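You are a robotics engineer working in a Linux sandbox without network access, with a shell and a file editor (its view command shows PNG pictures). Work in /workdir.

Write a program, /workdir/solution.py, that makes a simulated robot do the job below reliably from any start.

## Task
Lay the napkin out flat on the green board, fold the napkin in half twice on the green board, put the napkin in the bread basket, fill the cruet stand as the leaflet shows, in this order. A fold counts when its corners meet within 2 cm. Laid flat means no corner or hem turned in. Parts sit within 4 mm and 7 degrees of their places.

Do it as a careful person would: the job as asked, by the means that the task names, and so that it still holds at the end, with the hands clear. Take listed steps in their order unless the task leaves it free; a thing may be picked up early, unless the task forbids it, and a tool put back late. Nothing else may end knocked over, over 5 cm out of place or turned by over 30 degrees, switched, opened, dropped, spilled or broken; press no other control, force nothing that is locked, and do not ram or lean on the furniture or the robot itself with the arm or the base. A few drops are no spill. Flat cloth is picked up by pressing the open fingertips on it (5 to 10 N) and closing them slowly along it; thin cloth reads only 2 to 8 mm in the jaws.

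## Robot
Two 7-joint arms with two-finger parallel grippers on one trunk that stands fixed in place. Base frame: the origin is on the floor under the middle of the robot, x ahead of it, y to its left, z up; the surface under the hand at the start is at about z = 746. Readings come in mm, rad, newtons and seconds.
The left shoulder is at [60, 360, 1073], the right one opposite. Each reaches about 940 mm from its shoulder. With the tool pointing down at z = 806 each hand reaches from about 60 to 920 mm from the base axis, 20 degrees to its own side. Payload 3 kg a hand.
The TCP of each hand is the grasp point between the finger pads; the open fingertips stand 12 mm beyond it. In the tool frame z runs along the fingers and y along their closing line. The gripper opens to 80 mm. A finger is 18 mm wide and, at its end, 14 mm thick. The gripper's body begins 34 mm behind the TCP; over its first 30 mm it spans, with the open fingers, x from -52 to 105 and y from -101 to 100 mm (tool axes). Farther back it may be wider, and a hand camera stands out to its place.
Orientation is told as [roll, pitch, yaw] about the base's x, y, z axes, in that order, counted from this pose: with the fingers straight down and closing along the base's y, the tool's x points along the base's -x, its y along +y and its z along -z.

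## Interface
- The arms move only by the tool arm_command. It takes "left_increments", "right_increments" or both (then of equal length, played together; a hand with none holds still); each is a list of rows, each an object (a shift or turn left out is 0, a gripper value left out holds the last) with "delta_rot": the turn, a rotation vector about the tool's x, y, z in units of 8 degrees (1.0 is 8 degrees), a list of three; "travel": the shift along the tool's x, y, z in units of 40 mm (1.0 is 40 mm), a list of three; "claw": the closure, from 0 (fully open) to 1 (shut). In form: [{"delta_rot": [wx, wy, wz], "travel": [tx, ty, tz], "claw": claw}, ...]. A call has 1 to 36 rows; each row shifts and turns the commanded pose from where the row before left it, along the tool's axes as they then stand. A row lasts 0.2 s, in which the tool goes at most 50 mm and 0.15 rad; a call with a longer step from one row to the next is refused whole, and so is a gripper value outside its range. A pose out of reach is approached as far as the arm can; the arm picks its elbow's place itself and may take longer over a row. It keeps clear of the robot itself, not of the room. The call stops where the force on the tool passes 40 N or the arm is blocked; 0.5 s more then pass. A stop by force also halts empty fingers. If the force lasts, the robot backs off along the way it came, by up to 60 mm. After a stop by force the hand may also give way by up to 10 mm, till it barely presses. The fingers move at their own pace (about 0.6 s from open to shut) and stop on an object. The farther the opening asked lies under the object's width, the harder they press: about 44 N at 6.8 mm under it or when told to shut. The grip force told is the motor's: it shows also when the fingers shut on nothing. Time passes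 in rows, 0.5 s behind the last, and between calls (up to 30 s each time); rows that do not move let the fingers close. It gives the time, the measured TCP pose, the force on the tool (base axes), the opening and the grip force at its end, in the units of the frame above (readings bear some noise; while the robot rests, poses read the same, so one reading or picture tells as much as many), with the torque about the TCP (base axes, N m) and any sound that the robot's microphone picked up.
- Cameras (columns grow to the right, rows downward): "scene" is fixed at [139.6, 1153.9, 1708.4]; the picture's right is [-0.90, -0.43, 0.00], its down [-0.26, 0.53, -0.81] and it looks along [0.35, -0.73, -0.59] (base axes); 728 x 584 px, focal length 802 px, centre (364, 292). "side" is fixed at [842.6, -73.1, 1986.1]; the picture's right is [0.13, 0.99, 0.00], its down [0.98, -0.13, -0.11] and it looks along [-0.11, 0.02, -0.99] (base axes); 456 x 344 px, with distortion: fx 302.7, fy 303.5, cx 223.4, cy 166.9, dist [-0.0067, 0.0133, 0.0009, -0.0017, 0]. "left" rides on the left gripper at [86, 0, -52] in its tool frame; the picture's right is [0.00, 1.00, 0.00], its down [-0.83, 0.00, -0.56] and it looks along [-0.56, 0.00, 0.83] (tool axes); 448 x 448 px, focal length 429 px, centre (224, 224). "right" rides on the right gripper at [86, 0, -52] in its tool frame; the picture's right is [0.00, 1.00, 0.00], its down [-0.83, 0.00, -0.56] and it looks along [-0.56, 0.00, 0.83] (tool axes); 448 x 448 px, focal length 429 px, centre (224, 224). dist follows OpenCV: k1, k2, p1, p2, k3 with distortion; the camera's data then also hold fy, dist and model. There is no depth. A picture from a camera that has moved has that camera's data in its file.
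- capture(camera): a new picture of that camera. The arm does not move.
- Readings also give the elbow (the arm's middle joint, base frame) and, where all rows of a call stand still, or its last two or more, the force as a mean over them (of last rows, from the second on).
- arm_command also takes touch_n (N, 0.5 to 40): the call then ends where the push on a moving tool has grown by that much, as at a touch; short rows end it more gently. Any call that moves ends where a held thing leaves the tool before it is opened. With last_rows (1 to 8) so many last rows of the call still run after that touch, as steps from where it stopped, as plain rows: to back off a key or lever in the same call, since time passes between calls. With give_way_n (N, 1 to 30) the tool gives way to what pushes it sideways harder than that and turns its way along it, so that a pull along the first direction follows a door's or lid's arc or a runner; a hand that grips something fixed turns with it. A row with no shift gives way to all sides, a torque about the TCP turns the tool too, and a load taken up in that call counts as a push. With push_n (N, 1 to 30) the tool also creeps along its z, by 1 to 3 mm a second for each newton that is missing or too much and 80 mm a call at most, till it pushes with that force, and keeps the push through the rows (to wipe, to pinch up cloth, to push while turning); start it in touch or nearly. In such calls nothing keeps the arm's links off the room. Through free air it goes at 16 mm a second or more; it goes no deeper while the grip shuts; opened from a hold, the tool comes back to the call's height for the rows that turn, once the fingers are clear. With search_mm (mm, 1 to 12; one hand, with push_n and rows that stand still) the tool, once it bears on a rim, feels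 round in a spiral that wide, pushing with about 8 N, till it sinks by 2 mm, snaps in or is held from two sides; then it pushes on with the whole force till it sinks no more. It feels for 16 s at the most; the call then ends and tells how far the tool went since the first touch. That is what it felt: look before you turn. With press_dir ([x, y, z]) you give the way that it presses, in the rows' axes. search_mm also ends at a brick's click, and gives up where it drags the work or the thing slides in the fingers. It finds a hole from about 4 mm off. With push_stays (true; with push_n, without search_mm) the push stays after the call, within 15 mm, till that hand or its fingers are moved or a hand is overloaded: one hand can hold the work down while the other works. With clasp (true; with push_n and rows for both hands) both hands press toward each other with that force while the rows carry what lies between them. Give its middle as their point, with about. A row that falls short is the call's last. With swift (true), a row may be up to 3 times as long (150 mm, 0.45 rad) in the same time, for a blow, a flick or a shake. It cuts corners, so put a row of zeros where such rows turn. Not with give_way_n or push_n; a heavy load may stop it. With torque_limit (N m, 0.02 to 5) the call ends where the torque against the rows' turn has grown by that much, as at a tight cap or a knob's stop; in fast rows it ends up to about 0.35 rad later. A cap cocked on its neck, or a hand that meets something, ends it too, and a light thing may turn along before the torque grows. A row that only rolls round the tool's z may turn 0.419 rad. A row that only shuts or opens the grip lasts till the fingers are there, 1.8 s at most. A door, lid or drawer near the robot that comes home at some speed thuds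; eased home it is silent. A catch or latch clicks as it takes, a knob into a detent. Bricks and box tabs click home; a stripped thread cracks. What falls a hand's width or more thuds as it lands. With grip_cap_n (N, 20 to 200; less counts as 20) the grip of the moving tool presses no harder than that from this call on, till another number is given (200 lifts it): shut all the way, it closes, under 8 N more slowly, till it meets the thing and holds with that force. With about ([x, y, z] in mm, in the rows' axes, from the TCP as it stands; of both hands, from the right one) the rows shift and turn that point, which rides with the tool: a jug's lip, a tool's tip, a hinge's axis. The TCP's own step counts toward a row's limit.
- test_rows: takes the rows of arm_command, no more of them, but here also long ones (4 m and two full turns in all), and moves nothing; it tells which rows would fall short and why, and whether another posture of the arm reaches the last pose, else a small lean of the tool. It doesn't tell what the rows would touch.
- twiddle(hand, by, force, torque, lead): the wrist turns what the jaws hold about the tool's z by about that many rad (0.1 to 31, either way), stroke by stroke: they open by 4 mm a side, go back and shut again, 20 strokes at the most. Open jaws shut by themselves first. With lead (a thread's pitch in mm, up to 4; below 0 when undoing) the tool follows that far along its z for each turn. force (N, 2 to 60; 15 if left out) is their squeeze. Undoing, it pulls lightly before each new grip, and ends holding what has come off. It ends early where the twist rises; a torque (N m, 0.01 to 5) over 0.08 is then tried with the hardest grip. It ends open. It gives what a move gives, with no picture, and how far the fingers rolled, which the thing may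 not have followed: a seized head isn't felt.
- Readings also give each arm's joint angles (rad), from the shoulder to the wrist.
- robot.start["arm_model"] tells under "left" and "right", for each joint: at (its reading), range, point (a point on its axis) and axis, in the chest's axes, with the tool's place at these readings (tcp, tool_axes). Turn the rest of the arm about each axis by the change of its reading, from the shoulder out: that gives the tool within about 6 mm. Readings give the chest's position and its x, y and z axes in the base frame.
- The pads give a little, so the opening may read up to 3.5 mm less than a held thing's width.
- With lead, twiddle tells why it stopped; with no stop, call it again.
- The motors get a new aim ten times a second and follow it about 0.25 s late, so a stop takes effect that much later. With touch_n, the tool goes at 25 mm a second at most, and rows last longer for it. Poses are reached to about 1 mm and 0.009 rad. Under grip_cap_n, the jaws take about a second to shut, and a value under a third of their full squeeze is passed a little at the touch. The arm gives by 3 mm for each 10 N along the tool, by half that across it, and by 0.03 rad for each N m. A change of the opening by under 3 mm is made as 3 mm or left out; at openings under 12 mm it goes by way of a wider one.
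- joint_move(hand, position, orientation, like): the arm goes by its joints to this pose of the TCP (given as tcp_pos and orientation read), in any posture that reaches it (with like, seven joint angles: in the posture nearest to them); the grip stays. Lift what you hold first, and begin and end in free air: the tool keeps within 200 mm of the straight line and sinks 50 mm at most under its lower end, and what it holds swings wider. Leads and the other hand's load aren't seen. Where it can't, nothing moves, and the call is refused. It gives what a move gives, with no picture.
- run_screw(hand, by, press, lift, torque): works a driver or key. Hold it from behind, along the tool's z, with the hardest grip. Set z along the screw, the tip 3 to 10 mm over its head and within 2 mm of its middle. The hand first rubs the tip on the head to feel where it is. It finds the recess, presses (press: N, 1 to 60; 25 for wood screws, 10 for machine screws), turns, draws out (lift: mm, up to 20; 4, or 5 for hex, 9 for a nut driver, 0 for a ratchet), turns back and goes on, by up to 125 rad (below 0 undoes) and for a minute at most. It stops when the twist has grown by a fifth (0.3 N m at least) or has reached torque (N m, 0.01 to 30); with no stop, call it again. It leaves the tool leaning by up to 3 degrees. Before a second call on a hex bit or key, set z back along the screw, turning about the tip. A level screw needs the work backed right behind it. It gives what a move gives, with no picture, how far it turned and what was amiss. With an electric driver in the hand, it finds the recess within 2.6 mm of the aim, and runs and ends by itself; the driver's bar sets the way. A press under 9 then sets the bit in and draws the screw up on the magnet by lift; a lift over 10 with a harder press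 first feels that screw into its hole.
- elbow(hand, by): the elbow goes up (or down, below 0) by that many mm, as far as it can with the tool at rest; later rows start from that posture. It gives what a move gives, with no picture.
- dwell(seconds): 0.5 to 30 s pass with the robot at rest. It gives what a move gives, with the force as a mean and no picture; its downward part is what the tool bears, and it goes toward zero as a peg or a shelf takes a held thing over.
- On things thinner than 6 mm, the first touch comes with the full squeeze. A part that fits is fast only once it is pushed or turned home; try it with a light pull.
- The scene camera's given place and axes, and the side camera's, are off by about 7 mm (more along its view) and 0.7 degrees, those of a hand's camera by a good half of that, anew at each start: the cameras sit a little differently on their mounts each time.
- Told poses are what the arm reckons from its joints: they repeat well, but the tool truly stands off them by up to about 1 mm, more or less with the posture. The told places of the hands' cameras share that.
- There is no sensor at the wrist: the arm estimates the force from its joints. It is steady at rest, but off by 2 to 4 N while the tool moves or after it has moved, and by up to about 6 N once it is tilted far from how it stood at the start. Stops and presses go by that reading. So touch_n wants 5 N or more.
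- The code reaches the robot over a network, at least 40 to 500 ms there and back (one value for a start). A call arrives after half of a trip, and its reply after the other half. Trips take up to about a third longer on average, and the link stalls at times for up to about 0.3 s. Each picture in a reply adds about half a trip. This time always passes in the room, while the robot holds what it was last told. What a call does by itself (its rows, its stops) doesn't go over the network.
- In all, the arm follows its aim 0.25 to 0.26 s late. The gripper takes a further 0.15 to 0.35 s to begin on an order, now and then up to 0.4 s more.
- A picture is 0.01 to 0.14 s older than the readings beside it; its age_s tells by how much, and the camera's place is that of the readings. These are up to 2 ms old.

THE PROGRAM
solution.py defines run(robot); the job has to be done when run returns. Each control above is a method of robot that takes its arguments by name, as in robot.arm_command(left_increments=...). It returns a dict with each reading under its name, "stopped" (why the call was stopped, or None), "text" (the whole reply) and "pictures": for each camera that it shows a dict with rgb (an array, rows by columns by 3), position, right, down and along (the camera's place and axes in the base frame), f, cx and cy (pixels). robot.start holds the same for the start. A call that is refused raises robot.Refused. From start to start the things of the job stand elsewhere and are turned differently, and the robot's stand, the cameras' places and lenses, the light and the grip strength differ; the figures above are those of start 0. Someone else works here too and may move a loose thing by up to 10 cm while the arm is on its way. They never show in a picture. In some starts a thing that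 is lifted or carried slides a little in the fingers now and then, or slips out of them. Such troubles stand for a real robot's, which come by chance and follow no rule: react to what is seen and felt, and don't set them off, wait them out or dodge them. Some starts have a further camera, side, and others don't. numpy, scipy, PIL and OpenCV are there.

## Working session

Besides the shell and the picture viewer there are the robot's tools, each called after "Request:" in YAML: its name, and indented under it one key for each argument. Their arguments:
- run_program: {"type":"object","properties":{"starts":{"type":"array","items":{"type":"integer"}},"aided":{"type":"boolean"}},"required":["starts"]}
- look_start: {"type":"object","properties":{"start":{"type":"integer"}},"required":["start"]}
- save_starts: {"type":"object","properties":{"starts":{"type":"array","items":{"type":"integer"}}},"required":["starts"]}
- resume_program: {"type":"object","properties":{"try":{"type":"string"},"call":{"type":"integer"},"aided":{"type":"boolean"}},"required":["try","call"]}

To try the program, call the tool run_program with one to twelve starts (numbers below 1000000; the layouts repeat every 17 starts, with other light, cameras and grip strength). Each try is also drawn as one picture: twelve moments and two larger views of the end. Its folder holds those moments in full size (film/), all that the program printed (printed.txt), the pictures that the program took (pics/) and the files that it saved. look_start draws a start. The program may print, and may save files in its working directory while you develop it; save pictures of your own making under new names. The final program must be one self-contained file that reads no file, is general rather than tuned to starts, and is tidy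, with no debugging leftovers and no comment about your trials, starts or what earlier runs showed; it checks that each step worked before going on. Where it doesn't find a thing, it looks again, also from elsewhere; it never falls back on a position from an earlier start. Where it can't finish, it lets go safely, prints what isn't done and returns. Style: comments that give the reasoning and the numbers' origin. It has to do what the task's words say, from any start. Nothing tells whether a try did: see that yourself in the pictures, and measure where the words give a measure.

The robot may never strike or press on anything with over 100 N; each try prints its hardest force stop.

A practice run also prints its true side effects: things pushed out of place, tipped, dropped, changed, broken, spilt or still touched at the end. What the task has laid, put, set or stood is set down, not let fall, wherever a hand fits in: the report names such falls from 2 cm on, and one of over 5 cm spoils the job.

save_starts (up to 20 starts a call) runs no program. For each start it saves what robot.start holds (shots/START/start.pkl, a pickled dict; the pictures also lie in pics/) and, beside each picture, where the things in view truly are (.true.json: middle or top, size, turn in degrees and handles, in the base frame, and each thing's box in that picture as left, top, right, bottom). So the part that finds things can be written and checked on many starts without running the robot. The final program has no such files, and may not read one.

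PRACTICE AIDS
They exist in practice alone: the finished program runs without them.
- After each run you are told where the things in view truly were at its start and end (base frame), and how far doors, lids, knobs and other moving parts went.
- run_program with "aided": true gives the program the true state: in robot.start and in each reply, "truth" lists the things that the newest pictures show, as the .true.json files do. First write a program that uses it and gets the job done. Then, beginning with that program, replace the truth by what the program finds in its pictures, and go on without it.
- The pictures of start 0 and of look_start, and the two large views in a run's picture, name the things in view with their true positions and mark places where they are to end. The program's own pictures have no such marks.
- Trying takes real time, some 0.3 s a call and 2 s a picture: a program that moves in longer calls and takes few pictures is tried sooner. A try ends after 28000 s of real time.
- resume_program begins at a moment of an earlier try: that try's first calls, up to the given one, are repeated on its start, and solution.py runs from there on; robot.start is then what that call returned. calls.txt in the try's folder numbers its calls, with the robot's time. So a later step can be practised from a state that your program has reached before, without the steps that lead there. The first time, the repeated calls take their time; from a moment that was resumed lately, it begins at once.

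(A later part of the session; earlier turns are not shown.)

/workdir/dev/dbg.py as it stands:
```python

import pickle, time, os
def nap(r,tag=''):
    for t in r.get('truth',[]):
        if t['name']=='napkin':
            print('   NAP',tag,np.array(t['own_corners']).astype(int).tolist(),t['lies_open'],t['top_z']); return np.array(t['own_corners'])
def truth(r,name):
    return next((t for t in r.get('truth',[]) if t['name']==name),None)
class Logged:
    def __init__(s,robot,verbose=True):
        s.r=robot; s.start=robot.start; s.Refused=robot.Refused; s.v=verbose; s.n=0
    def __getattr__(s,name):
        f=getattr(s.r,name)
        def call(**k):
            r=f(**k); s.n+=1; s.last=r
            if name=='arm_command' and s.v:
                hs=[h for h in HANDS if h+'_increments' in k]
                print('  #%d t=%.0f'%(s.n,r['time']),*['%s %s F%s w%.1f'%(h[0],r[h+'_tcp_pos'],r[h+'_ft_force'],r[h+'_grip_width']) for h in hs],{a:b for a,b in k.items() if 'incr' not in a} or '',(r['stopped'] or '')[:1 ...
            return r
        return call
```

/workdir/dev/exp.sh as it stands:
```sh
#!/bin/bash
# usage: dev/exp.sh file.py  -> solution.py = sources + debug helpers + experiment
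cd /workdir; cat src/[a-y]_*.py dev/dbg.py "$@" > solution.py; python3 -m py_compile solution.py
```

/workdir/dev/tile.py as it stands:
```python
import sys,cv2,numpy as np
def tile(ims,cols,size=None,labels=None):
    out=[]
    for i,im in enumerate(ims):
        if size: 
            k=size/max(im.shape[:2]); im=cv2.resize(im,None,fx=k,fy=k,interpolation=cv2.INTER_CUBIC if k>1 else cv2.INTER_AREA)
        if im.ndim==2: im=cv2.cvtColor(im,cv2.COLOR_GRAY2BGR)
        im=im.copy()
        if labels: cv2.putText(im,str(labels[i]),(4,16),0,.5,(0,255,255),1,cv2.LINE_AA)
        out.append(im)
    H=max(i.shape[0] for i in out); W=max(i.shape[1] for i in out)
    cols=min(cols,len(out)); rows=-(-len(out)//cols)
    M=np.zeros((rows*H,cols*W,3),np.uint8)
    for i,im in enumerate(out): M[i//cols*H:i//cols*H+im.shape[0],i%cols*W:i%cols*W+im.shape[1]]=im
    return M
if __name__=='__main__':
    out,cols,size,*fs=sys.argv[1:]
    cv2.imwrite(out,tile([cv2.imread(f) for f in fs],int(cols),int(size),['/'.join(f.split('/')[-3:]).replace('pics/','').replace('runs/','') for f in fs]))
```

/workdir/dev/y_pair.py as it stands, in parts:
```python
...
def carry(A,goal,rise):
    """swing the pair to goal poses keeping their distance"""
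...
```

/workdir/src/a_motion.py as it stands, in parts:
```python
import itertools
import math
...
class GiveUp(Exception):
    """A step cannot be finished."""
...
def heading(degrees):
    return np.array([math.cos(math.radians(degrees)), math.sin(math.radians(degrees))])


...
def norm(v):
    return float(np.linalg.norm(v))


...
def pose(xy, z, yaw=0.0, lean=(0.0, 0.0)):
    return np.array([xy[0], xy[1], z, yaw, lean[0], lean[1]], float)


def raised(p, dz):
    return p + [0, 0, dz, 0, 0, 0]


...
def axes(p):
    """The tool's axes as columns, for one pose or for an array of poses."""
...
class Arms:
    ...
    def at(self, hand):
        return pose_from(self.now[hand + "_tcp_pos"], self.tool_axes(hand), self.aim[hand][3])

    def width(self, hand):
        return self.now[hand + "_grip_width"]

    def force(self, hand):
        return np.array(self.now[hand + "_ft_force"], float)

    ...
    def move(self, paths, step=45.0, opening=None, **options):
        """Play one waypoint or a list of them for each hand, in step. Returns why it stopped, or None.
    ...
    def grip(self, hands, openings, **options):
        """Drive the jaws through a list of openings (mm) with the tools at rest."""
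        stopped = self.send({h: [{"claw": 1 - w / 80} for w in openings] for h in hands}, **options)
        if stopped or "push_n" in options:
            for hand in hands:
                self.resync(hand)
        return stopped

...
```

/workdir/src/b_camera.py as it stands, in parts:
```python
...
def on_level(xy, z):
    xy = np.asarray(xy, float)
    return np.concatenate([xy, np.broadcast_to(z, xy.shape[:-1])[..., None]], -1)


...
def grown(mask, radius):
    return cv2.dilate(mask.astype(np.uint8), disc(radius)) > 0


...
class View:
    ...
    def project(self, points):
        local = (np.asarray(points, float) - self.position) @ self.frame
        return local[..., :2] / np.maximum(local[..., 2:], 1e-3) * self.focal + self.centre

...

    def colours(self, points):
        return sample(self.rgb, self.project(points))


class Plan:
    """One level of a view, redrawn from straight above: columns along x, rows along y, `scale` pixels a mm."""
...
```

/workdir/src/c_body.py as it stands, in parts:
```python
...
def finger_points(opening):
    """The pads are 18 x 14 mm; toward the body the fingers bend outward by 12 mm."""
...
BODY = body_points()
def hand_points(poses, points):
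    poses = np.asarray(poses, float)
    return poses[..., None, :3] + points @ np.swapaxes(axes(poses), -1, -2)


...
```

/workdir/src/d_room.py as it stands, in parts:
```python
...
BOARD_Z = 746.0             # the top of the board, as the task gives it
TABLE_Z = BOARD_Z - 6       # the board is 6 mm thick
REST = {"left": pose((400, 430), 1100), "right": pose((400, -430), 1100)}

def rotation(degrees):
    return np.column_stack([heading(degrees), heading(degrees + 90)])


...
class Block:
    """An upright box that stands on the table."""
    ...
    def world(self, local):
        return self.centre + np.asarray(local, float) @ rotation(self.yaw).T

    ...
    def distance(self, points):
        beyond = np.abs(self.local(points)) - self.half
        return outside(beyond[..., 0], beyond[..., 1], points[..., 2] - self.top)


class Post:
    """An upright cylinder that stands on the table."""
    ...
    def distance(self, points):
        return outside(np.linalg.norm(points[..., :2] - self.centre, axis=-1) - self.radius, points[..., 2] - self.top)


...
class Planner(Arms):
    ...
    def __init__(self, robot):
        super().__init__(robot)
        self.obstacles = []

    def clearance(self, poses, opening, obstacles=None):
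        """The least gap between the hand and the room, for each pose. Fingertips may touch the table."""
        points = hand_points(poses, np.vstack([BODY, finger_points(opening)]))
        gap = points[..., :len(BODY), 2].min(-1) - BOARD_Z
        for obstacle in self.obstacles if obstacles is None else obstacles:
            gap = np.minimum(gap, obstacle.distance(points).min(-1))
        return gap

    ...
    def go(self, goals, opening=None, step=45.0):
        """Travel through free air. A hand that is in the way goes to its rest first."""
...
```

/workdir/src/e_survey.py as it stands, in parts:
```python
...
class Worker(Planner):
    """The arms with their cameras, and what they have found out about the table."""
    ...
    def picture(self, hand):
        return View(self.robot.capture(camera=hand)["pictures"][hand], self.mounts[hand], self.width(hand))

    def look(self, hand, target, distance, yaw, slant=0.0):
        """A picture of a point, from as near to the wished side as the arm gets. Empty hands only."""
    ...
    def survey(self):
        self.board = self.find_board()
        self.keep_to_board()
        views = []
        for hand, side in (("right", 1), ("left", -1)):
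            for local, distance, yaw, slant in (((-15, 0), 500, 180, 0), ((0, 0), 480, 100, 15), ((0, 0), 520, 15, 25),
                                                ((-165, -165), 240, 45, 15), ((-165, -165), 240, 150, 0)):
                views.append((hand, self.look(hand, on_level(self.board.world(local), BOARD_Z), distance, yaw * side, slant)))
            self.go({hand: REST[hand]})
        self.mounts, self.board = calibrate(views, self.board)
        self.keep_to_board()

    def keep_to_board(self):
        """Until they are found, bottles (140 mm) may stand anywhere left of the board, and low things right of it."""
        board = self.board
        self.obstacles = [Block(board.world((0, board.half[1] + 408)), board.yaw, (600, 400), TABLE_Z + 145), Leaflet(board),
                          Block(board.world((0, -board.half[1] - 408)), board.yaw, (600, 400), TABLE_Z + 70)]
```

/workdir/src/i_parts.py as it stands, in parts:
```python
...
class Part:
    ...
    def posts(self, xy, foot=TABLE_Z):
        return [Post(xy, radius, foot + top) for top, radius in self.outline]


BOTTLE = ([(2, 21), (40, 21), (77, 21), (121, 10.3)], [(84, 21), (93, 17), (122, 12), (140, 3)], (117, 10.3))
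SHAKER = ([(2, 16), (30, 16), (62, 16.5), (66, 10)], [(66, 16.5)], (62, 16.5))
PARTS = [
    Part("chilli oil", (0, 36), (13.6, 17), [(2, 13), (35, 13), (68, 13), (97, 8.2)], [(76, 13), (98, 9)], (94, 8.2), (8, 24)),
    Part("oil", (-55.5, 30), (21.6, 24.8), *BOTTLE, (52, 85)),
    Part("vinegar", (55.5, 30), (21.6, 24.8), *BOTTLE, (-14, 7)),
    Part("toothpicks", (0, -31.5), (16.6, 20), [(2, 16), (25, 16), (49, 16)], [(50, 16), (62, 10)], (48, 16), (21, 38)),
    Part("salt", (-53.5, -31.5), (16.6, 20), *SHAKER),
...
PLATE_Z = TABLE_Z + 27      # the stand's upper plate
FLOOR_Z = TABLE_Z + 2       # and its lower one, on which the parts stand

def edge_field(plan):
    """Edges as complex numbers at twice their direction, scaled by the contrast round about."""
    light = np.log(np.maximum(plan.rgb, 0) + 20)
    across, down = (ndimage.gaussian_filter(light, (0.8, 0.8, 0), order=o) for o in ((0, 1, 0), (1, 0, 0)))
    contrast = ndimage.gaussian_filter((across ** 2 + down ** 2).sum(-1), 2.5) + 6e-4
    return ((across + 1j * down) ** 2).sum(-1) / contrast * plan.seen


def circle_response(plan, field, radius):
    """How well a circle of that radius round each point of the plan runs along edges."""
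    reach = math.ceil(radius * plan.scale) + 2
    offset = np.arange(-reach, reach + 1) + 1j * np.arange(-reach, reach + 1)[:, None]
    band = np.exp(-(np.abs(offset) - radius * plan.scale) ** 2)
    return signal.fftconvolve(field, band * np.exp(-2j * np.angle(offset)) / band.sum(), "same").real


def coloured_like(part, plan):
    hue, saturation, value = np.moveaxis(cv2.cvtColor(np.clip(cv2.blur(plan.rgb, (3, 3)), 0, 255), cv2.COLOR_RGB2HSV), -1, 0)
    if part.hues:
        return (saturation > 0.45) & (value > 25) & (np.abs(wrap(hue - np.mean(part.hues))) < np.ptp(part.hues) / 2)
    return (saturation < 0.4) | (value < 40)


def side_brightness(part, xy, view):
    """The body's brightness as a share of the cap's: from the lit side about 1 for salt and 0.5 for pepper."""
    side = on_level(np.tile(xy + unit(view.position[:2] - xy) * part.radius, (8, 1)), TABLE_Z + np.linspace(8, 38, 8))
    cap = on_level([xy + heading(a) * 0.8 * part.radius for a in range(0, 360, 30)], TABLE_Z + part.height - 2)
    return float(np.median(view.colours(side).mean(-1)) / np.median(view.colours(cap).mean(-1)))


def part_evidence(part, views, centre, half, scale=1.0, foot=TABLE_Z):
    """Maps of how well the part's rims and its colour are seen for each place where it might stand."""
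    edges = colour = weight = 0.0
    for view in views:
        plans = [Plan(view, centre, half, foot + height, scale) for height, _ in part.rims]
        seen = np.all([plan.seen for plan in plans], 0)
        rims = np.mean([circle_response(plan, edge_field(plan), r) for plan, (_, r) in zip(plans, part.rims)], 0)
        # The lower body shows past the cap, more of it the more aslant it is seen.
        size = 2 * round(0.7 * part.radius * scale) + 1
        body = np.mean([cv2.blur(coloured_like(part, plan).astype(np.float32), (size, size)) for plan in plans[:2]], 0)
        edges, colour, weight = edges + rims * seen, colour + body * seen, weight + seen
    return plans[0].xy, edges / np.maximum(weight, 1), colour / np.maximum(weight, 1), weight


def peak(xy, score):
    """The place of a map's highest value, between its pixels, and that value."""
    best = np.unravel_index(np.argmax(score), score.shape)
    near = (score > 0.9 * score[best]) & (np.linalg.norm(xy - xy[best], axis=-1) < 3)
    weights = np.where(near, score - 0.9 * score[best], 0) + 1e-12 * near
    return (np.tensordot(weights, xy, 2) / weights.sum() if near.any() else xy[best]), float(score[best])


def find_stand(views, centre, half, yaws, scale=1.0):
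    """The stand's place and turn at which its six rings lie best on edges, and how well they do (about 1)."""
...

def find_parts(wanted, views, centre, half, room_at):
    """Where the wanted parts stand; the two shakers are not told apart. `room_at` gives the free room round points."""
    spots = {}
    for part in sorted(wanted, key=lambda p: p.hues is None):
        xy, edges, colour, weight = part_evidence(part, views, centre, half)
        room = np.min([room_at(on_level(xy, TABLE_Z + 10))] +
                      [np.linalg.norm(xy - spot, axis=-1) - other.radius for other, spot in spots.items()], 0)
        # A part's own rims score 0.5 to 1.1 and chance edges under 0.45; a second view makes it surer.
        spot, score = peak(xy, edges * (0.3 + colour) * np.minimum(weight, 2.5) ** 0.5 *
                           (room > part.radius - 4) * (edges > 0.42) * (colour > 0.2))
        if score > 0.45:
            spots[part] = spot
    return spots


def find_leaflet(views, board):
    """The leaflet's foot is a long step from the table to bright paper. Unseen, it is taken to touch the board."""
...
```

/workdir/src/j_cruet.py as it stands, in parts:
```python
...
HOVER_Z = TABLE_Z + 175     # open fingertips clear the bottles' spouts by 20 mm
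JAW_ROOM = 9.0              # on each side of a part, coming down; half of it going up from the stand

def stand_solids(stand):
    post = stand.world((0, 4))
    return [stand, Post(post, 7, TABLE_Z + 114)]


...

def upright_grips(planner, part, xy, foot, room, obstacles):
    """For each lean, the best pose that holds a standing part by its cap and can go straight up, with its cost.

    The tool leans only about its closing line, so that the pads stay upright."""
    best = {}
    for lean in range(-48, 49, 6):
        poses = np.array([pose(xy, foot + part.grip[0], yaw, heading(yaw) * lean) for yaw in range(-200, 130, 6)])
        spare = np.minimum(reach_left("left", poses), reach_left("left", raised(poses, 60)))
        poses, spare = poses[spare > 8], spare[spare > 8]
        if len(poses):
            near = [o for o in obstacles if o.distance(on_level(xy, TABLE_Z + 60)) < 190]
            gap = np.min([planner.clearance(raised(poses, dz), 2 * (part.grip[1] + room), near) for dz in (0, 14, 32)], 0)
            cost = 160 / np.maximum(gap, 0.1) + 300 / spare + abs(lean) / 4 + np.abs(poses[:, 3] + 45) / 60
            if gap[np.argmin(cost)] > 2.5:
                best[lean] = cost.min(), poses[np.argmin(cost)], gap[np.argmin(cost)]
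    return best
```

```bash
cd /workdir && python3 - <<'E'
p='src/b_camera.py'; s=open(p).read()
s=s.replace('''    def colours(self, points):''','''    def hide(self, points):
        """Leave out what a solid with these corner points covers."""
        cover = np.zeros(self.seen.shape, np.uint8)
        cv2.fillConvexPoly(cover, cv2.convexHull(np.clip(self.project(points), -3000, 3000).round().astype(np.int32)), 1)
        self.seen &= ~grown(cover, 2)

    def colours(self, points):''')
open(p,'w').write(s)
p='src/d_room.py'; s=open(p).read()
s=s.replace('''        self.obstacles = []

''','''        self.obstacles = []
        self.load = np.zeros((0, 3))    # outline of what is carried, in the tool's axes

''')
s=s.replace("np.vstack([BODY, finger_points(opening)])","np.vstack([BODY, finger_points(opening), self.load])")
s=s.replace('REST = {"left": pose((400, 430), 1100), "right": pose((400, -430), 1100)}','REST = {"left": pose((360, 500), 1090), "right": pose((360, -500), 1090)}')
open(p,'w').write(s)
p='src/e_survey.py'; s=open(p).read()
s=s.replace('''                views.append((hand, self.look(hand, on_level(self.board.world(local), BOARD_Z), distance, yaw * side, slant)))
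''','''                with contextlib.suppress(GiveUp):
                    views.append((hand, self.look(hand, on_level(self.board.world(local), BOARD_Z), distance, yaw * side, slant)))
''')
open(p,'w').write(s)
p='src/a_motion.py'; s=open(p).read()
s=s.replace("import itertools","import contextlib\nimport itertools",1)
open(p,'w').write(s)
p='src/i_parts.py'; s=open(p).read()
s=s.replace('''        return [Post(xy, radius, foot + top) for top, radius in self.outline]
''','''        return [Post(xy, radius, foot + top) for top, radius in self.outline]

    def hull(self, xy, foot):
        return np.array([np.r_[xy + heading(a) * radius, foot + z] for a in range(0, 360, 30)
                         for z, radius in [(0, self.radius), (self.outline[0][0] / 2, self.radius)] + self.outline])
''')
open(p,'w').write(s)
p='src/j_cruet.py'; s=open(p).read()
a=s.index('def stand_solids'); b=s.index('def upright_grips')
s=s[:a]+s[b:]
s=s.replace("best[lean] = cost.min(), poses[np.argmin(cost)], gap[np.argmin(cost)]","best[lean] = cost.min(), poses[np.argmin(cost)]")
s+='''

class Cruets:
    """Fills the stand with the left hand, bottles first, as the leaflet's steps go."""

    def __init__(self, worker):
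        self.worker = worker
        self.stand = self.leaflet = None
        self.spots = {}     # where the parts stand that are still on the table
        self.seated = []

    def solids(self, without=None):
        standing = [(part, xy, TABLE_Z) for part, xy in self.spots.items() if part is not without]
        standing += [(part, self.stand.world(part.hole), FLOOR_Z) for part in self.seated]
        handle = Post(self.stand.world((0, 4)), 7, TABLE_Z + 114)
        return [self.stand, handle, self.leaflet] + [post for part, *place in standing for post in part.posts(*place)]

    def room_at(self, points):
        return np.minimum(self.stand.distance(points), self.leaflet.distance(points) + 10)

    def survey(self):
        """Find stand, leaflet and parts from above; look from more places while something is missing."""
        worker, board = self.worker, self.worker.board
        worker.keep_to_board()
        wanted = [part for part in PARTS if part not in self.seated]
        centre, views = board.world((0, 390)), []
        for places in ([(-90, 290, -175, 0), (130, 300, -175, 0), (130, 490, -175, 0), (-90, 490, -175, 0)],
                       [(-140, 230, -90, 15), (40, 200, -60, 20), (60, 560, -110, 15), (0, 400, 0, 25)]):
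            for *local, yaw, slant in places:
                with contextlib.suppress(GiveUp):
                    views.append(worker.look("left", on_level(board.world(local), TABLE_Z), 480, yaw, slant))
            self.leaflet = find_leaflet(views, board)
            self.stand, score = find_stand(views, centre, 360, range(0, 360, 3))
            self.spots = find_parts(wanted, views, centre, 340, self.room_at)
            debug("survey", score, self.stand.centre, self.stand.yaw, {p.name: s for p, s in self.spots.items()})
            if score > 0.6 and len(self.spots) == len(wanted):
                break
        if score < 0.5:
            raise GiveUp("the cruet stand is not to be seen")
        self.tell_shakers_apart()

    def tell_shakers_apart(self):
        """In its own shadow salt looks nearly as dark as pepper, so both are seen from the same two sides."""
        shakers = [part for part in self.spots if part.hues is None]
        if len(shakers) == 2:
            salt, pepper = (max(side_brightness(part, self.spots[part], self.worker.look(
                "left", on_level(self.spots[part], TABLE_Z + 30), 330, yaw, 25)) for yaw in (-70, 10)) for part in shakers)
            debug("shakers", salt, pepper)
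            if salt < pepper:
                self.spots.update(zip(shakers, [self.spots[part] for part in shakers[::-1]]))

    def find_stand_again(self, held=None, far=25):
        """Bring the stand's place up to date from where the hand is. False if it is not within that many mm."""
        worker = self.worker
        view = worker.picture("left")
        for part in self.seated:
            view.hide(part.hull(self.stand.world(part.hole), FLOOR_Z))
        if held:
            view.hide(hand_points(worker.at("left"), worker.load))
        stand, score = find_stand([view], self.stand.centre, 100 + far, self.stand.yaw + np.arange(-4, 5, 2), 2)
        debug("stand", score, stand.centre - self.stand.centre, stand.yaw - self.stand.yaw)
        if score > 0.4:
            self.stand = stand
        return score > 0.4

    def plan(self, part):
        """The poses that take the part and that seat it: the same lean for both keeps it upright."""
        solids = self.solids(part)
        takes = upright_grips(self.worker, part, self.spots[part], TABLE_Z, JAW_ROOM, solids)
        seats = upright_grips(self.worker, part, self.stand.world(part.hole), FLOOR_Z, JAW_ROOM / 2, solids)
        lean = min(takes.keys() & seats.keys(), key=lambda k: takes[k][0] + seats[k][0], default=None)
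        if lean is None:
            raise GiveUp(f"the hand has no room round the {part.name}")
        return takes[lean][1], seats[lean][1]

    def take(self, part, p):
        """Look once more from just above, then grip the part. False if it is no longer there."""
        worker, opening = self.worker, 2 * (part.grip[1] + JAW_ROOM)
        worker.keep_to_board()
        worker.obstacles[1] = self.leaflet
        if worker.go({"left": raised(p, HOVER_Z - p[2])}, opening):
            return False
        xy, edges, colour, _ = part_evidence(part, [worker.picture("left")], p[:2], 30, 2)
        spot, score = peak(xy, edges * (colour > 0.2))
        debug("hover", part.name, score, spot - p[:2])
        if score < 0.42 or norm(spot - p[:2]) > 8:
            return False
        p[:2] = spot
        if worker.move({"left": [raised(p, HOVER_Z - p[2]), raised(p, part.height - part.grip[0] + 16)]}, 20) or \\
                worker.move({"left": p}, 5, touch_n=8):
            return False
        worker.grip(["left"], np.r_[np.linspace(opening, 2 * part.grip[1], 4), 0, 0], grip_cap_n=200)
        debug("grip", worker.width("left"), worker.at("left") - p)
        return self.holds(part)

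    def holds(self, part):
        return -6 < self.worker.width("left") - 2 * part.grip[1] < 3

    def seat(self, part, p):
        """Carry the held part over its hole and let it down. False if it was lost or did not go in."""
        worker = self.worker
        worker.obstacles = self.solids(part)
        worker.load = (part.hull(p[:2], FLOOR_Z) - p[:3]) @ axes(p)
        worker.move({"left": raised(worker.aim["left"], 45)}, 15)
        for height in (125, 40):
            p[:2] = self.stand.world(part.hole)
            stopped = worker.go({"left": raised(p, height)}, step=30) if height > 100 else worker.move({"left": raised(p, height)}, 20)
            if stopped or not self.holds(part) or not self.find_stand_again(part):
                debug("carry", stopped)
                return False
        p[:2] = self.stand.world(part.hole) + OFFSET
        worker.move({"left": raised(p, 34)}, 5)
        stopped = worker.move({"left": raised(p, -6)}, 2, touch_n=6)
        debug("down", worker.at("left") - p, worker.force("left"), stopped)
        if worker.at("left")[2] > p[2] + 12:
            worker.grip(["left"], [0] * 30, push_n=8, search_mm=6, press_dir=axes(p)[2].dot(-1).tolist())
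            debug("search", worker.at("left") - p, worker.force("left"), worker.now["text"][:400])
        return worker.at("left")[2] < p[2] + 12

    def let_go(self, part):
        worker = self.worker
        worker.grip(["left"], [2 * part.grip[1] + JAW_ROOM] * 4)
        worker.load = np.zeros((0, 3))
        worker.move({"left": raised(worker.aim["left"], max(HOVER_Z - worker.aim["left"][2], 0))}, 20)

    def fill(self):
        self.survey()
        for part in PARTS:
            take, seat = self.plan(part)
            if self.take(part, take) and self.seat(part, seat):
                del self.spots[part]
                self.seated.append(part)
            self.let_go(part)
'''
open(p,'w').write(s)
p='dev/dbg.py'; s=open(p).read()
s+='''
def _fmt(x):
    if isinstance(x,dict): return '{'+' '.join('%s:%s'%(k,_fmt(v)) for k,v in x.items())+'}'
    if isinstance(x,(np.ndarray,list,tuple)): return '['+' '.join(_fmt(v) for v in x)+']'
    if isinstance(x,(float,np.floating)): return ('%.2f'%x if abs(x)<3 else '%.1f'%x if abs(x)<30 else '%.0f'%x)
    return str(x)
LOG=[]
def debug(*a):
    line=' '.join(_fmt(x) for x in a); LOG.append(line)
    with open('debug.txt','a') as f: f.write(line+'\\n')
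OFFSET=np.zeros(2)
'''
open(p,'w').write(s)
E
cat > dev/z3.py <<'E'
def run(robot):
    robot=Logged(robot,0); A=Worker(robot)
    A.survey(); debug('t',A.now['time'],A.board.centre)
    C=Cruets(A); C.fill(); debug('t',A.now['time'])
    A.go({'left':REST['left']})
E
dev/exp.sh dev/z3.py
```

```text
(no output)
```

Request:
run_program:
  starts: [27]
  aided: true

```text
start 27: the program ran to its end; ended at 301 s after 138 calls; force stops 0; side effects: none; picture: runs/060_start27/film.png
truly, at the start (base frame, mm): napkin middle [404.0, -350.0, 756.0], its own corners [[445.0, -323.0, 741.0], [507.0, -377.0, 742.0], [435.0, -461.0, 741.0], [297.0, -278.0, 741.0]], 28% lying open; green board top [495.0, -10.0, 746.0], turned 90.0 degrees; bread basket top [742.0, -357.0, 745.0], turned -70.0 degrees; cruet stand middle [601.0, 306.0, 796.0], turned 109.0 degrees; oil cruet middle [494.0, 487.0, 810.0], turned 157.0 degrees; chilli oil bottle middle [312.0, 235.0, 789.0], turned -155.0 degrees; vinegar cruet middle [318.0, 295.0, 810.0], turned -21.0 degrees; salt shaker middle [368.0, 222.0, 773.0], turned 136.0 degrees; toothpick holder middle [398.0, 298.0, 771.0], turned -5.0 degrees; pepper shaker middle [375.0, 361.0, 773.0], turned -111.0 degrees; cruet stand leaflet middle [807.0, 253.0, 873.0], turned -87.0 degrees; bread basket middle [742.0, -357.0, 760.0], turned -70.0 degrees
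truly, at the end (base frame, mm): napkin middle [404.0, -350.0, 756.0], its own corners [[445.0, -323.0, 741.0], [507.0, -377.0, 742.0], [435.0, -461.0, 741.0], [297.0, -278.0, 741.0]], 28% lying open; green board top [495.0, -10.0, 746.0], turned 90.0 degrees; bread basket top [742.0, -357.0, 745.0], turned -70.0 degrees; cruet stand middle [601.0, 308.0, 796.0], turned 110.0 degrees; oil cruet middle [590.0, 245.0, 818.0], turned 133.0 degrees; chilli oil bottle middle [567.0, 297.0, 797.0], turned -71.0 degrees; vinegar cruet middle [320.0, 294.0, 810.0], turned -19.0 degrees; salt shaker middle [648.0, 268.0, 781.0], turned 121.0 degrees; toothpick holder middle [631.0, 320.0, 779.0], turned 49.0 degrees; pepper shaker middle [612.0, 369.0, 781.0], turned -81.0 degrees
```

```bash
cd /workdir && cat runs/060_start27/debug.txt; cat runs/060_start27/printed.txt | head
```

```text
t 60 [495 -9.0]
survey 1.21 [601 308] 110 {chilli oil:[312 236] oil:[493 488] vinegar:[317 296] toothpicks:[398 300] salt:[364 219]}
survey 1.14 [601 308] 109 {chilli oil:[312 236] oil:[493 488] vinegar:[318 296] toothpicks:[397 299] salt:[367 224] pepper:[375 363]}
shakers 1.79 0.52
hover chilli oil 0.76 [0.00 0.50]
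grip 16.2 [-0.49 0.72 0.20 -0.30 -0.06 0.16]
stand 1.16 [-0.67 -0.03] 0.03
stand 1.15 [-0.04 -0.46] -0.11
down [-0.36 0.17 6.3 -0.01 -0.17 0.19] [-0.70 1.00 1.30] stopped in row 17 (left hand): the force on the tool changed by as much as was asked; the commanded pose now lies on the row's line, as far along as the tool got
hover oil 0.73 [0.29 0.03]
grip 20.5 [0.14 0.80 -0.10 0.23 -0.00 0.16]
stand 0.70 [0.73 0.76] -0.22
stand 0.61 [-0.30 0.11] 0.18
down [-0.47 -0.11 5.9 -0.12 0.15 -0.06] [0.00 0.80 -0.50] stopped in row 16 (left hand): the force on the tool changed by as much as was asked; the commanded pose now lies on the row's line, as far along as the tool got
hover vinegar 0.75 [1.09 -0.04]
grip 20.5 [-0.07 -0.52 0.40 -0.12 -0.12 0.20]
carry None
hover toothpicks 0.50 [-0.02 0.26]
grip 31 [-0.07 0.10 0.30 0.10 0.22 0.09]
stand 0.98 [-0.01 -0.43] 0.06
stand 0.58 [1.24 1.40] -1.65
down [-0.31 0.15 20.9 0.04 -0.04 -0.19] [-0.80 -0.70 -0.30] stopped in row 9 (left hand): the force on the tool changed by as much as was asked; the commanded pose now lies on the row's line, as far along as the tool got
search [-2.01 1.65 4.7 4.0 0.24 -0.61] [-2.10 0.10 7.3] time: 253.9
left_tcp_pos: [629.5, 320.5, 794.7]
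left_orientation: [-0.004, 0.103, 0.244]
left_ft_force: [-2.1, 0.1, 7.3]
left_mean force: [-0.53, -1.1, 8.5]
left_torque: [-0.33, -0.14, 0.05]
left_grip_width: 30.8
left_grasp_force: 33.3
left_joint angles: [1.07, 1.035, -1.082, 1.963, 1.136, 1.063, -0.367]
left_elbow: [263.8, 139.2, 1201.0]
right_tcp_pos: [295.5, -190.2, 917.0]
right_orientation: [-
hover salt 0.74 [0.50 -0.12]
grip 32 [-1.15 -0.56 0.70 -0.10 -0.26 0.19]
stand 0.53 [-1.19 -0.14] 2.05
stand 0.33 [-0.55 0.35] 0.04
carry None
hover pepper 0.59 [0.58 -0.69]
grip 32 [0.70 -0.18 0.30 -0.07 -0.00 -0.11]
stand 0.58 [-0.03 1.46] 0.05
stand 0.32 [-2.54 -2.23] -3.3
carry None
t 298
```

```bash
cd /workdir && sed -n '75,100p' runs/060_start27/calls.txt | cut -c1-220; ls runs/060_start27/pics/*.png | tail -12; python3 dev/tile.py view/a.png 3 448 $(ls runs/060_start27/pics/*.png | tail -9)
```

```text
75 173.7 s arm_command
76 176.8 s arm_command
77 177.0 s capture
78 178.2 s arm_command
79 180.5 s arm_command
80 183.3 s arm_command
81 184.6 s arm_command
82 188.1 s arm_command
83 188.3 s capture
84 190.2 s arm_command
85 190.3 s capture
86 191.6 s arm_command
87 195.5 s arm_command
88 197.4 s arm_command
89 198.6 s arm_command
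90 202.4 s arm_command
91 202.6 s capture
92 203.7 s arm_command
93 206.0 s arm_command
94 208.5 s arm_command
95 210.0 s arm_command
96 213.1 s arm_command
97 215.0 s arm_command
98 215.8 s arm_command
99 219.3 s arm_command
100 219.5 s capture
runs/060_start27/pics/102_left.png
runs/060_start27/pics/104_left.png
runs/060_start27/pics/111_left.png
runs/060_start27/pics/121_left.png
runs/060_start27/pics/128_left.png
runs/060_start27/pics/130_left.png
runs/060_start27/pics/139_left.png
runs/060_start27/pics/146_left.png
runs/060_start27/pics/148_left.png
runs/060_start27/pics/153_left.png
runs/060_start27/pics/159_left.png
runs/060_start27/pics/161_left.png
```

View /workdir/view/a.png

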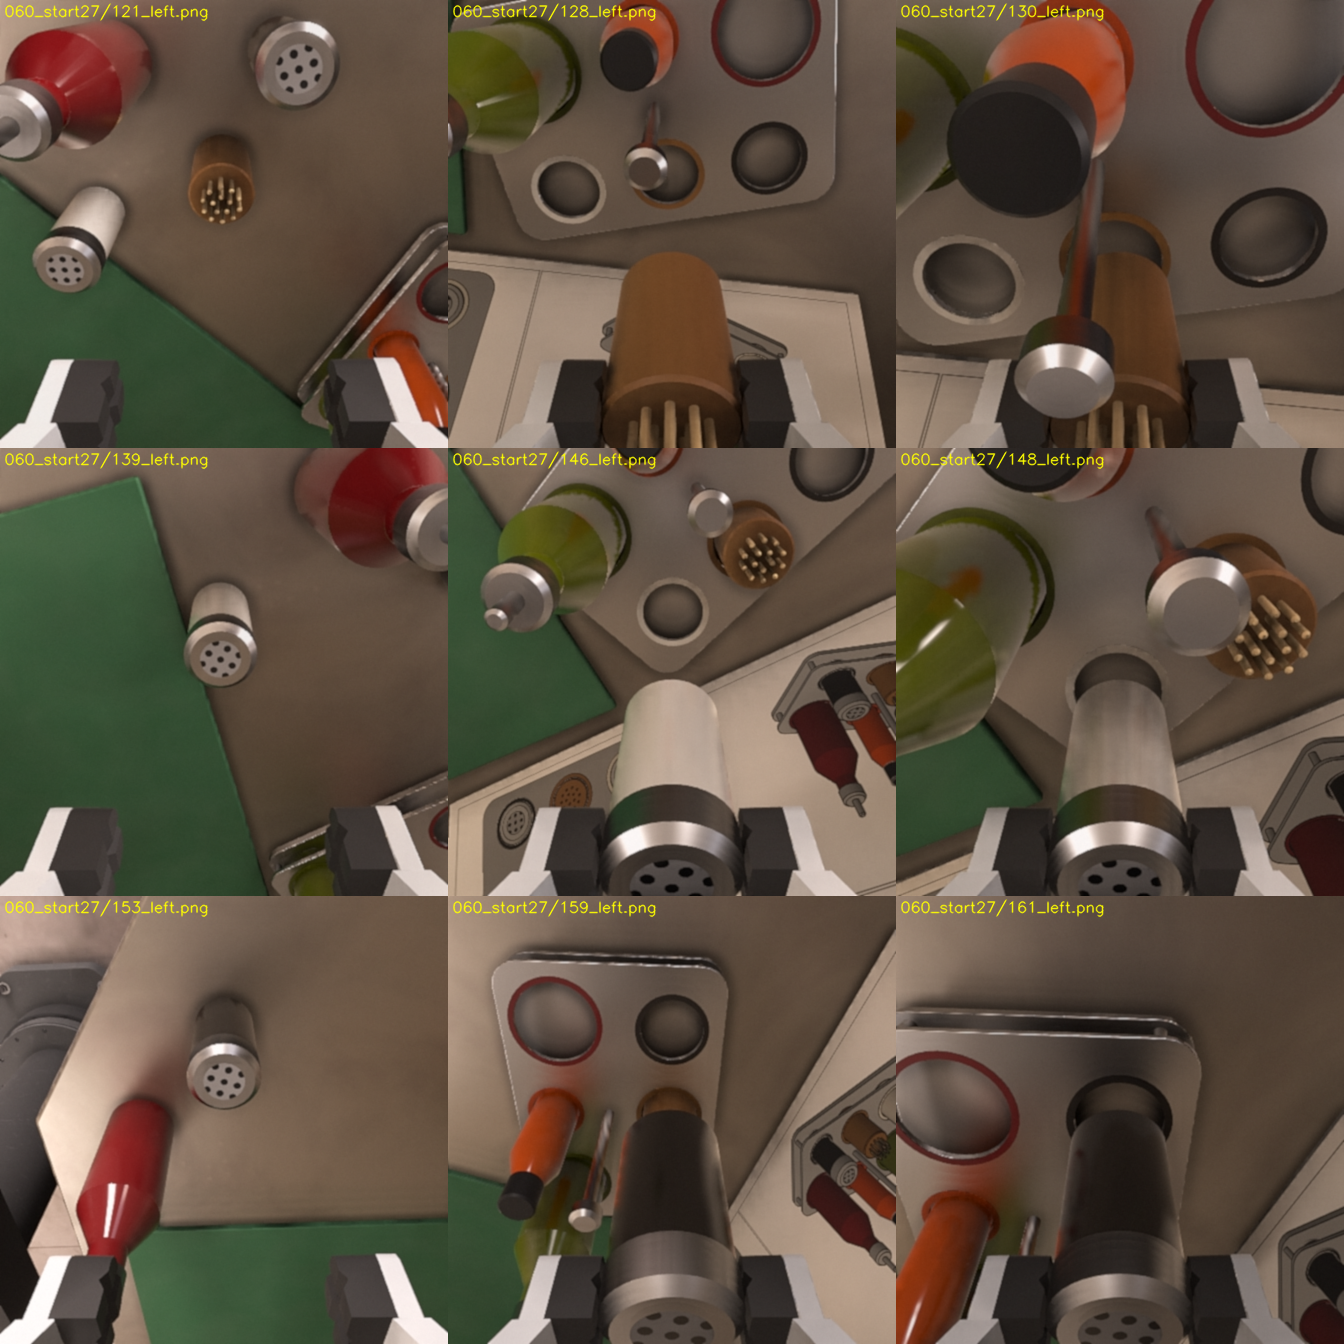

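```bash
cd /workdir && python3 - <<'E'
p='src/i_parts.py'; s=open(p).read()
s=s.replace("FLOOR_Z = TABLE_Z + 2 ","FLOOR_Z = TABLE_Z + 8 ")
a=s.index('def circle_response'); b=s.index('def coloured_like')
s=s[:a]+'''def circle_response(plan, field, radius, waves=2):
    """How well a circle of that radius round each point runs along edges; with no waves, the field's mean on it."""
    reach = math.ceil(radius * plan.scale) + 2
    offset = np.arange(-reach, reach + 1) + 1j * np.arange(-reach, reach + 1)[:, None]
    band = np.exp(-(np.abs(offset) - radius * plan.scale) ** 2)
    return signal.fftconvolve(field, band * np.exp(-1j * waves * np.angle(offset)) / band.sum(), "same").real


'''+s[b:]
a=s.index('def find_stand'); b=s.index('def find_parts')
s=s[:a]+'''def find_stand(views, centre, half, yaws, scale=1.0, least_seen=6.0):
    """Where the stand's rings lie best on edges, and how well (0.7 to 1.8). So many rings' worth must be in sight."""
    edges, seen = ({part.ring: 0.0 for part in PARTS} for _ in range(2))
    for view in views:
        plan = Plan(view, centre, half, PLATE_Z, scale)
        field = edge_field(plan)
        for ring in edges:
            edges[ring] += np.mean([circle_response(plan, field, radius) for radius in ring], 0, np.float32)
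            seen[ring] += circle_response(plan, plan.seen, np.mean(ring), 0).astype(np.float32)

    def fit(xy, yaw):
        found, shown = (sum(plan.at(maps[part.ring], xy + rotation(yaw) @ part.hole) for part in PARTS) for maps in (edges, seen))
        return found / np.maximum(shown, least_seen)

    grid = plan.xy[::round(2 * scale), ::round(2 * scale)].reshape(-1, 2)
    grid = grid[np.linalg.norm(grid - centre, axis=-1) < half - 90]
    scores = np.array([fit(grid, yaw) for yaw in yaws])
    turn, spot = np.unravel_index(np.argmax(scores), scores.shape)
    # A single given yaw is kept as it is.
    free = len(yaws) > 1
    best = optimize.minimize(lambda x: -fit(grid[None, spot] + x[:2], yaws[turn] + free * x[2])[0], np.zeros(3), method="Nelder-Mead",
                             options={"initial_simplex": np.eye(4, 3, -1), "xatol": 0.02})
    return Block(grid[spot] + best.x[:2], yaws[turn] + free * best.x[2], (88, 60), PLATE_Z), -best.fun


'''+s[b:]
open(p,'w').write(s)
p='src/j_cruet.py'; s=open(p).read()
a=s.index('    def find_stand_again'); b=s.index('    def plan(')
s=s[:a]+'''    def stand_view(self, view):
        """The view without what the seated parts, the stand's handle and a held part cover."""
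        for part in self.seated:
            view.hide(part.hull(self.stand.world(part.hole), FLOOR_Z))
        view.hide([np.r_[self.stand.world((0, 4)) + heading(a) * radius, z] for a in range(0, 360, 45)
                   for z, radius in ((PLATE_Z, 3), (TABLE_Z + 113, 7))])
        if len(self.worker.load):
            view.hide(hand_points(self.worker.at("left"), self.worker.load))
        return view

    def inspect(self):
        """Look at the stand from above, bring its place up to date and tell which parts stand in their holes."""
        self.above_all()
        views = [self.worker.look("left", on_level(self.stand.centre, PLATE_Z), 360, -170)]
        present = []
        for part in PARTS:
            hole = self.stand.world(part.hole)
            xy, edges, colour, _ = part_evidence(part, views, hole, 30, 2, FLOOR_Z, sunk=True)
            spot, score = peak(xy, edges * (np.linalg.norm(xy - hole, axis=-1) < 6))
            debug("  in", part.name, score, spot - hole, colour[60, 60])
            if score > 0.5 and norm(spot - hole) < 4:
                present.append(part)
        stand, score = find_stand([self.stand_view(views[0])], self.stand.centre, 105, self.stand.yaw + np.arange(-4, 5, 2), 2, 2)
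        debug("inspect", score, stand.centre - self.stand.centre, stand.yaw - self.stand.yaw)
        if score > 0.7:
            self.stand = stand
        return present

'''+s[b:]
s=s.replace('''        worker.keep_to_board()
        worker.obstacles[1] = self.leaflet
        if worker.go''','''        self.above_all()
        if worker.go''')
s=s.replace('''    def room_at(''','''    def above_all(self):
        """The empty hand travels higher than any part, since parts may have been moved."""
        self.worker.keep_to_board()
        self.worker.obstacles[1] = self.leaflet or self.worker.obstacles[1]

    def room_at(''')
s=s.replace('''        worker.keep_to_board()
        wanted''','''        self.above_all()
        wanted''')
a=s.index('    def seat(')
s=s[:a]+'''    def carry(self, part, p):
        """Bring the held part 125 mm over a pose. From there the camera sees the place beyond the part's foot."""
        worker = self.worker
        stopped = worker.move({"left": raised(worker.aim["left"], max(0, TABLE_Z + 45 + part.grip[0] - worker.aim["left"][2]))}, 15)
        debug("lift", stopped, worker.width("left"), worker.at("left"))
        if stopped or not self.holds(part):
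            return False
        stopped = worker.go({"left": raised(p, 125)}, step=30)
        debug("carry", stopped, worker.width("left"), worker.at("left"))
        return not stopped and self.holds(part)

    def lower(self, p):
        """Down until the part's foot touches; slowly, since a stop comes 0.25 s late. Returns the height left."""
        worker = self.worker
        if not worker.move({"left": [raised(p, 125), raised(p, 32)]}, 15):
            worker.move({"left": raised(p, -6)}, 2, touch_n=6)
        return worker.at("left")[2] - p[2]

    def seat(self, part, p):
        """Carry the held part over its hole and let it down. False if it was lost or did not go in."""
        worker = self.worker
        if not self.carry(part, p):
            return False
        stand, score = find_stand([self.stand_view(worker.picture("left"))], self.stand.centre, 100, [self.stand.yaw], 2, 1.5)
        debug("stand", score, stand.centre - self.stand.centre)
        if score < 0.6 or norm(stand.centre - self.stand.centre) > 5:
            return False
        p[:2] = stand.world(part.hole) + OFFSET
        # The upper plate is 19 mm over the floor; the holes leave under 1 mm of play, so the foot may land on the rim.
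        if self.lower(p) > 10 and self.holds(part):
            debug("rim", worker.at("left") - p)
            worker.grip(["left"], [0] * 30, push_n=8, search_mm=6, press_dir=(-axes(p)[2]).tolist())
        debug("down", worker.at("left") - p, worker.force("left"))
        return worker.at("left")[2] < p[2] + 10

    def let_go(self, part):
        worker = self.worker
        worker.grip(["left"], [2 * part.grip[1] + JAW_ROOM] * 4)
        worker.load = np.zeros((0, 3))
        worker.move({"left": raised(worker.aim["left"], max(HOVER_Z - worker.aim["left"][2], 0))}, 20)

    def move_in(self, part):
        """One try with one part. If it does not go in, it is set down again where it stood."""
        worker = self.worker
        take, seat = self.plan(part)
        done = False
        if self.take(part, take):
            worker.obstacles = self.solids(part)
            worker.load = (part.hull(take[:2], TABLE_Z) - take[:3]) @ axes(take)
            done = self.seat(part, seat)
            if not done and self.holds(part) and self.carry(part, take):
                self.lower(take)
        self.let_go(part)
        return done

    def fill(self):
        self.survey()
        self.inspect()
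        for part in PARTS:
            for _ in range(5):
                if part in self.spots and self.move_in(part):
                    del self.spots[part]
                    self.seated.append(part)
                    self.inspect()
                    break
                self.survey()
            else:
                raise GiveUp(f"the {part.name} did not go in")
'''
open(p,'w').write(s)
p='src/i_parts.py'; s=open(p).read()
s=s.replace('''def part_evidence(part, views, centre, half, scale=1.0, foot=TABLE_Z):''','''def part_evidence(part, views, centre, half, scale=1.0, foot=TABLE_Z, sunk=False):''')
s=s.replace('''        plans = [Plan(view, centre, half, foot + height, scale) for height, _ in part.rims]
''','''        circles = part.rims[-2:] if sunk else part.rims
        plans = [Plan(view, centre, half, foot + height, scale) for height, _ in circles]
''').replace("zip(plans, part.rims)","zip(plans, circles)")
open(p,'w').write(s)
E
dev/exp.sh dev/z3.py
```

```text
(no output)
```

Request:
run_program:
  starts: [20,31,42,47]
  aided: true

```text
start 20: the program ran to its end; ended at 373 s after 130 calls; force stops 0; side effects: none; picture: runs/061_start20/film.png
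truly, at the start (base frame, mm): napkin middle [575.0, -262.0, 759.0], its own corners [[617.0, -230.0, 740.0], [671.0, -297.0, 741.0], [623.0, -358.0, 741.0], [524.0, -200.0, 744.0]], 24% lying open; green board top [645.0, 90.0, 746.0], turned 90.0 degrees; bread basket top [871.0, -301.0, 745.0], turned -78.0 degrees; cruet stand middle [768.0, 439.0, 796.0], turned -4.0 degrees; oil cruet middle [602.0, 547.0, 810.0], turned 98.0 degrees; chilli oil bottle middle [603.0, 362.0, 789.0], turned 160.0 degrees; vinegar cruet middle [742.0, 582.0, 810.0], turned 174.0 degrees; salt shaker middle [548.0, 446.0, 773.0], turned 114.0 degrees; toothpick holder middle [535.0, 340.0, 771.0], turned -51.0 degrees; pepper shaker middle [664.0, 321.0, 773.0], turned -176.0 degrees
truly, at the end (base frame, mm): napkin middle [575.0, -262.0, 759.0], its own corners [[617.0, -230.0, 740.0], [671.0, -297.0, 741.0], [623.0, -358.0, 741.0], [524.0, -200.0, 744.0]], 24% lying open; green board top [645.0, 90.0, 746.0], turned 90.0 degrees; bread basket top [871.0, -301.0, 745.0], turned -78.0 degrees; cruet stand middle [768.0, 439.0, 796.0], turned -4.0 degrees; oil cruet middle [714.0, 474.0, 818.0], turned 92.0 degrees; chilli oil bottle middle [771.0, 475.0, 797.0], turned 87.0 degrees; vinegar cruet middle [825.0, 464.0, 818.0], turned -144.0 degrees; salt shaker middle [712.0, 412.0, 781.0], turned 12.0 degrees; toothpick holder middle [766.0, 408.0, 779.0], turned -87.0 degrees; pepper shaker middle [819.0, 404.0, 781.0], turned -152.0 degrees

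start 31: the program ran to its end; ended at 315 s after 129 calls; force stops 0; side effects: none; picture: runs/061_start31/film.png
truly, at the start (base frame, mm): napkin middle [523.0, -334.0, 756.0], its own corners [[582.0, -331.0, 740.0], [606.0, -362.0, 765.0], [470.0, -474.0, 741.0], [446.0, -245.0, 741.0]], 35% lying open; green board top [595.0, 40.0, 746.0], turned 90.0 degrees; bread basket top [860.0, -314.0, 745.0], turned -104.0 degrees; cruet stand middle [758.0, 388.0, 796.0], turned 88.0 degrees; oil cruet middle [506.0, 338.0, 810.0], turned 131.0 degrees; chilli oil bottle middle [643.0, 533.0, 789.0], turned 83.0 degrees; vinegar cruet middle [619.0, 464.0, 810.0], turned -40.0 degrees; salt shaker middle [520.0, 435.0, 773.0], turned 130.0 degrees; toothpick holder middle [592.0, 322.0, 771.0], turned -116.0 degrees; pepper shaker middle [458.0, 436.0, 773.0], turned -139.0 degrees; cruet stand leaflet middle [947.0, 326.0, 873.0], turned -90.0 degrees
truly, at the end (base frame, mm): napkin middle [523.0, -334.0, 756.0], its own corners [[582.0, -331.0, 740.0], [606.0, -362.0, 765.0], [470.0, -474.0, 741.0], [446.0, -245.0, 741.0]], 35% lying open; green board top [595.0, 40.0, 746.0], turned 90.0 degrees; bread basket top [860.0, -314.0, 745.0], turned -104.0 degrees; cruet stand middle [758.0, 388.0, 796.0], turned 88.0 degrees; oil cruet middle [727.0, 334.0, 818.0], turned 83.0 degrees; chilli oil bottle middle [723.0, 389.0, 797.0], turned 155.0 degrees; vinegar cruet middle [731.0, 446.0, 818.0], turned -88.0 degrees; salt shaker middle [789.0, 334.0, 781.0], turned 94.0 degrees; toothpick holder middle [790.0, 387.0, 779.0], turned -86.0 degrees; pepper shaker middle [793.0, 441.0, 781.0], turned -55.0 degrees

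start 42: the program ran to its end; ended at 311 s after 128 calls; force stops 0; side effects: none; picture: runs/061_start42/film.png
truly, at the start (base frame, mm): napkin middle [607.0, -441.0, 756.0], its own corners [[656.0, -415.0, 741.0], [699.0, -469.0, 749.0], [631.0, -557.0, 741.0], [491.0, -367.0, 743.0]], 32% lying open; green board top [695.0, -60.0, 746.0], turned 90.0 degrees; bread basket top [930.0, -409.0, 745.0], turned -93.0 degrees; cruet stand middle [802.0, 292.0, 796.0], turned -20.0 degrees; oil cruet middle [637.0, 192.0, 810.0], turned 117.0 degrees; chilli oil bottle middle [563.0, 221.0, 789.0], turned 71.0 degrees; vinegar cruet middle [582.0, 325.0, 810.0], turned -96.0 degrees; salt shaker middle [634.0, 258.0, 773.0], turned -62.0 degrees; toothpick holder middle [822.0, 442.0, 771.0], turned -64.0 degrees; pepper shaker middle [703.0, 167.0, 773.0], turned -72.0 degrees
truly, at the end (base frame, mm): napkin middle [607.0, -441.0, 756.0], its own corners [[656.0, -415.0, 741.0], [699.0, -469.0, 749.0], [631.0, -557.0, 741.0], [491.0, -367.0, 743.0]], 32% lying open; green board top [695.0, -60.0, 746.0], turned 90.0 degrees; bread basket top [930.0, -409.0, 745.0], turned -93.0 degrees; cruet stand middle [802.0, 292.0, 796.0], turned -20.0 degrees; oil cruet middle [758.0, 339.0, 818.0], turned 149.0 degrees; chilli oil bottle middle [814.0, 327.0, 797.0], turned 16.0 degrees; vinegar cruet middle [864.0, 301.0, 818.0], turned -48.0 degrees; salt shaker middle [740.0, 280.0, 781.0], turned -26.0 degrees; toothpick holder middle [792.0, 263.0, 779.0], turned -46.0 degrees; pepper shaker middle [842.0, 244.0, 781.0], turned -179.0 degrees

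start 47: the program ran to its end; ended at 323 s after 128 calls; force stops 0; side effects: none; picture: runs/061_start47/film.png
truly, at the start (base frame, mm): napkin middle [546.0, -238.0, 755.0], its own corners [[583.0, -183.0, 741.0], [628.0, -329.0, 741.0], [531.0, -365.0, 741.0], [430.0, -168.0, 741.0]], 36% lying open; green board top [595.0, 90.0, 746.0], turned 90.0 degrees; bread basket top [823.0, -303.0, 745.0], turned -77.0 degrees; cruet stand middle [701.0, 412.0, 796.0], turned -15.0 degrees; oil cruet middle [441.0, 413.0, 810.0], turned -151.0 degrees; chilli oil bottle middle [775.0, 554.0, 789.0], turned -111.0 degrees; vinegar cruet middle [550.0, 389.0, 810.0], turned -152.0 degrees; salt shaker middle [478.0, 319.0, 773.0], turned 144.0 degrees; toothpick holder middle [390.0, 322.0, 771.0], turned -107.0 degrees; pepper shaker middle [565.0, 469.0, 773.0], turned 9.0 degrees; bread basket middle [823.0, -303.0, 760.0], turned -77.0 degrees; cruet stand leaflet middle [935.0, 445.0, 873.0], turned -90.0 degrees
truly, at the end (base frame, mm): napkin middle [546.0, -238.0, 755.0], its own corners [[583.0, -183.0, 741.0], [628.0, -329.0, 741.0], [531.0, -365.0, 741.0], [430.0, -168.0, 741.0]], 36% lying open; green board top [595.0, 90.0, 746.0], turned 90.0 degrees; bread basket top [823.0, -303.0, 745.0], turned -77.0 degrees; cruet stand middle [701.0, 412.0, 796.0], turned -15.0 degrees; oil cruet middle [654.0, 454.0, 818.0], turned -121.0 degrees; chilli oil bottle middle [710.0, 447.0, 797.0], turned 135.0 degrees; vinegar cruet middle [762.0, 426.0, 818.0], turned -74.0 degrees; salt shaker middle [642.0, 395.0, 781.0], turned -120.0 degrees; toothpick holder middle [692.0, 382.0, 779.0], turned -173.0 degrees; pepper shaker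 middle [744.0, 367.0, 781.0], turned -14.0 degrees
```

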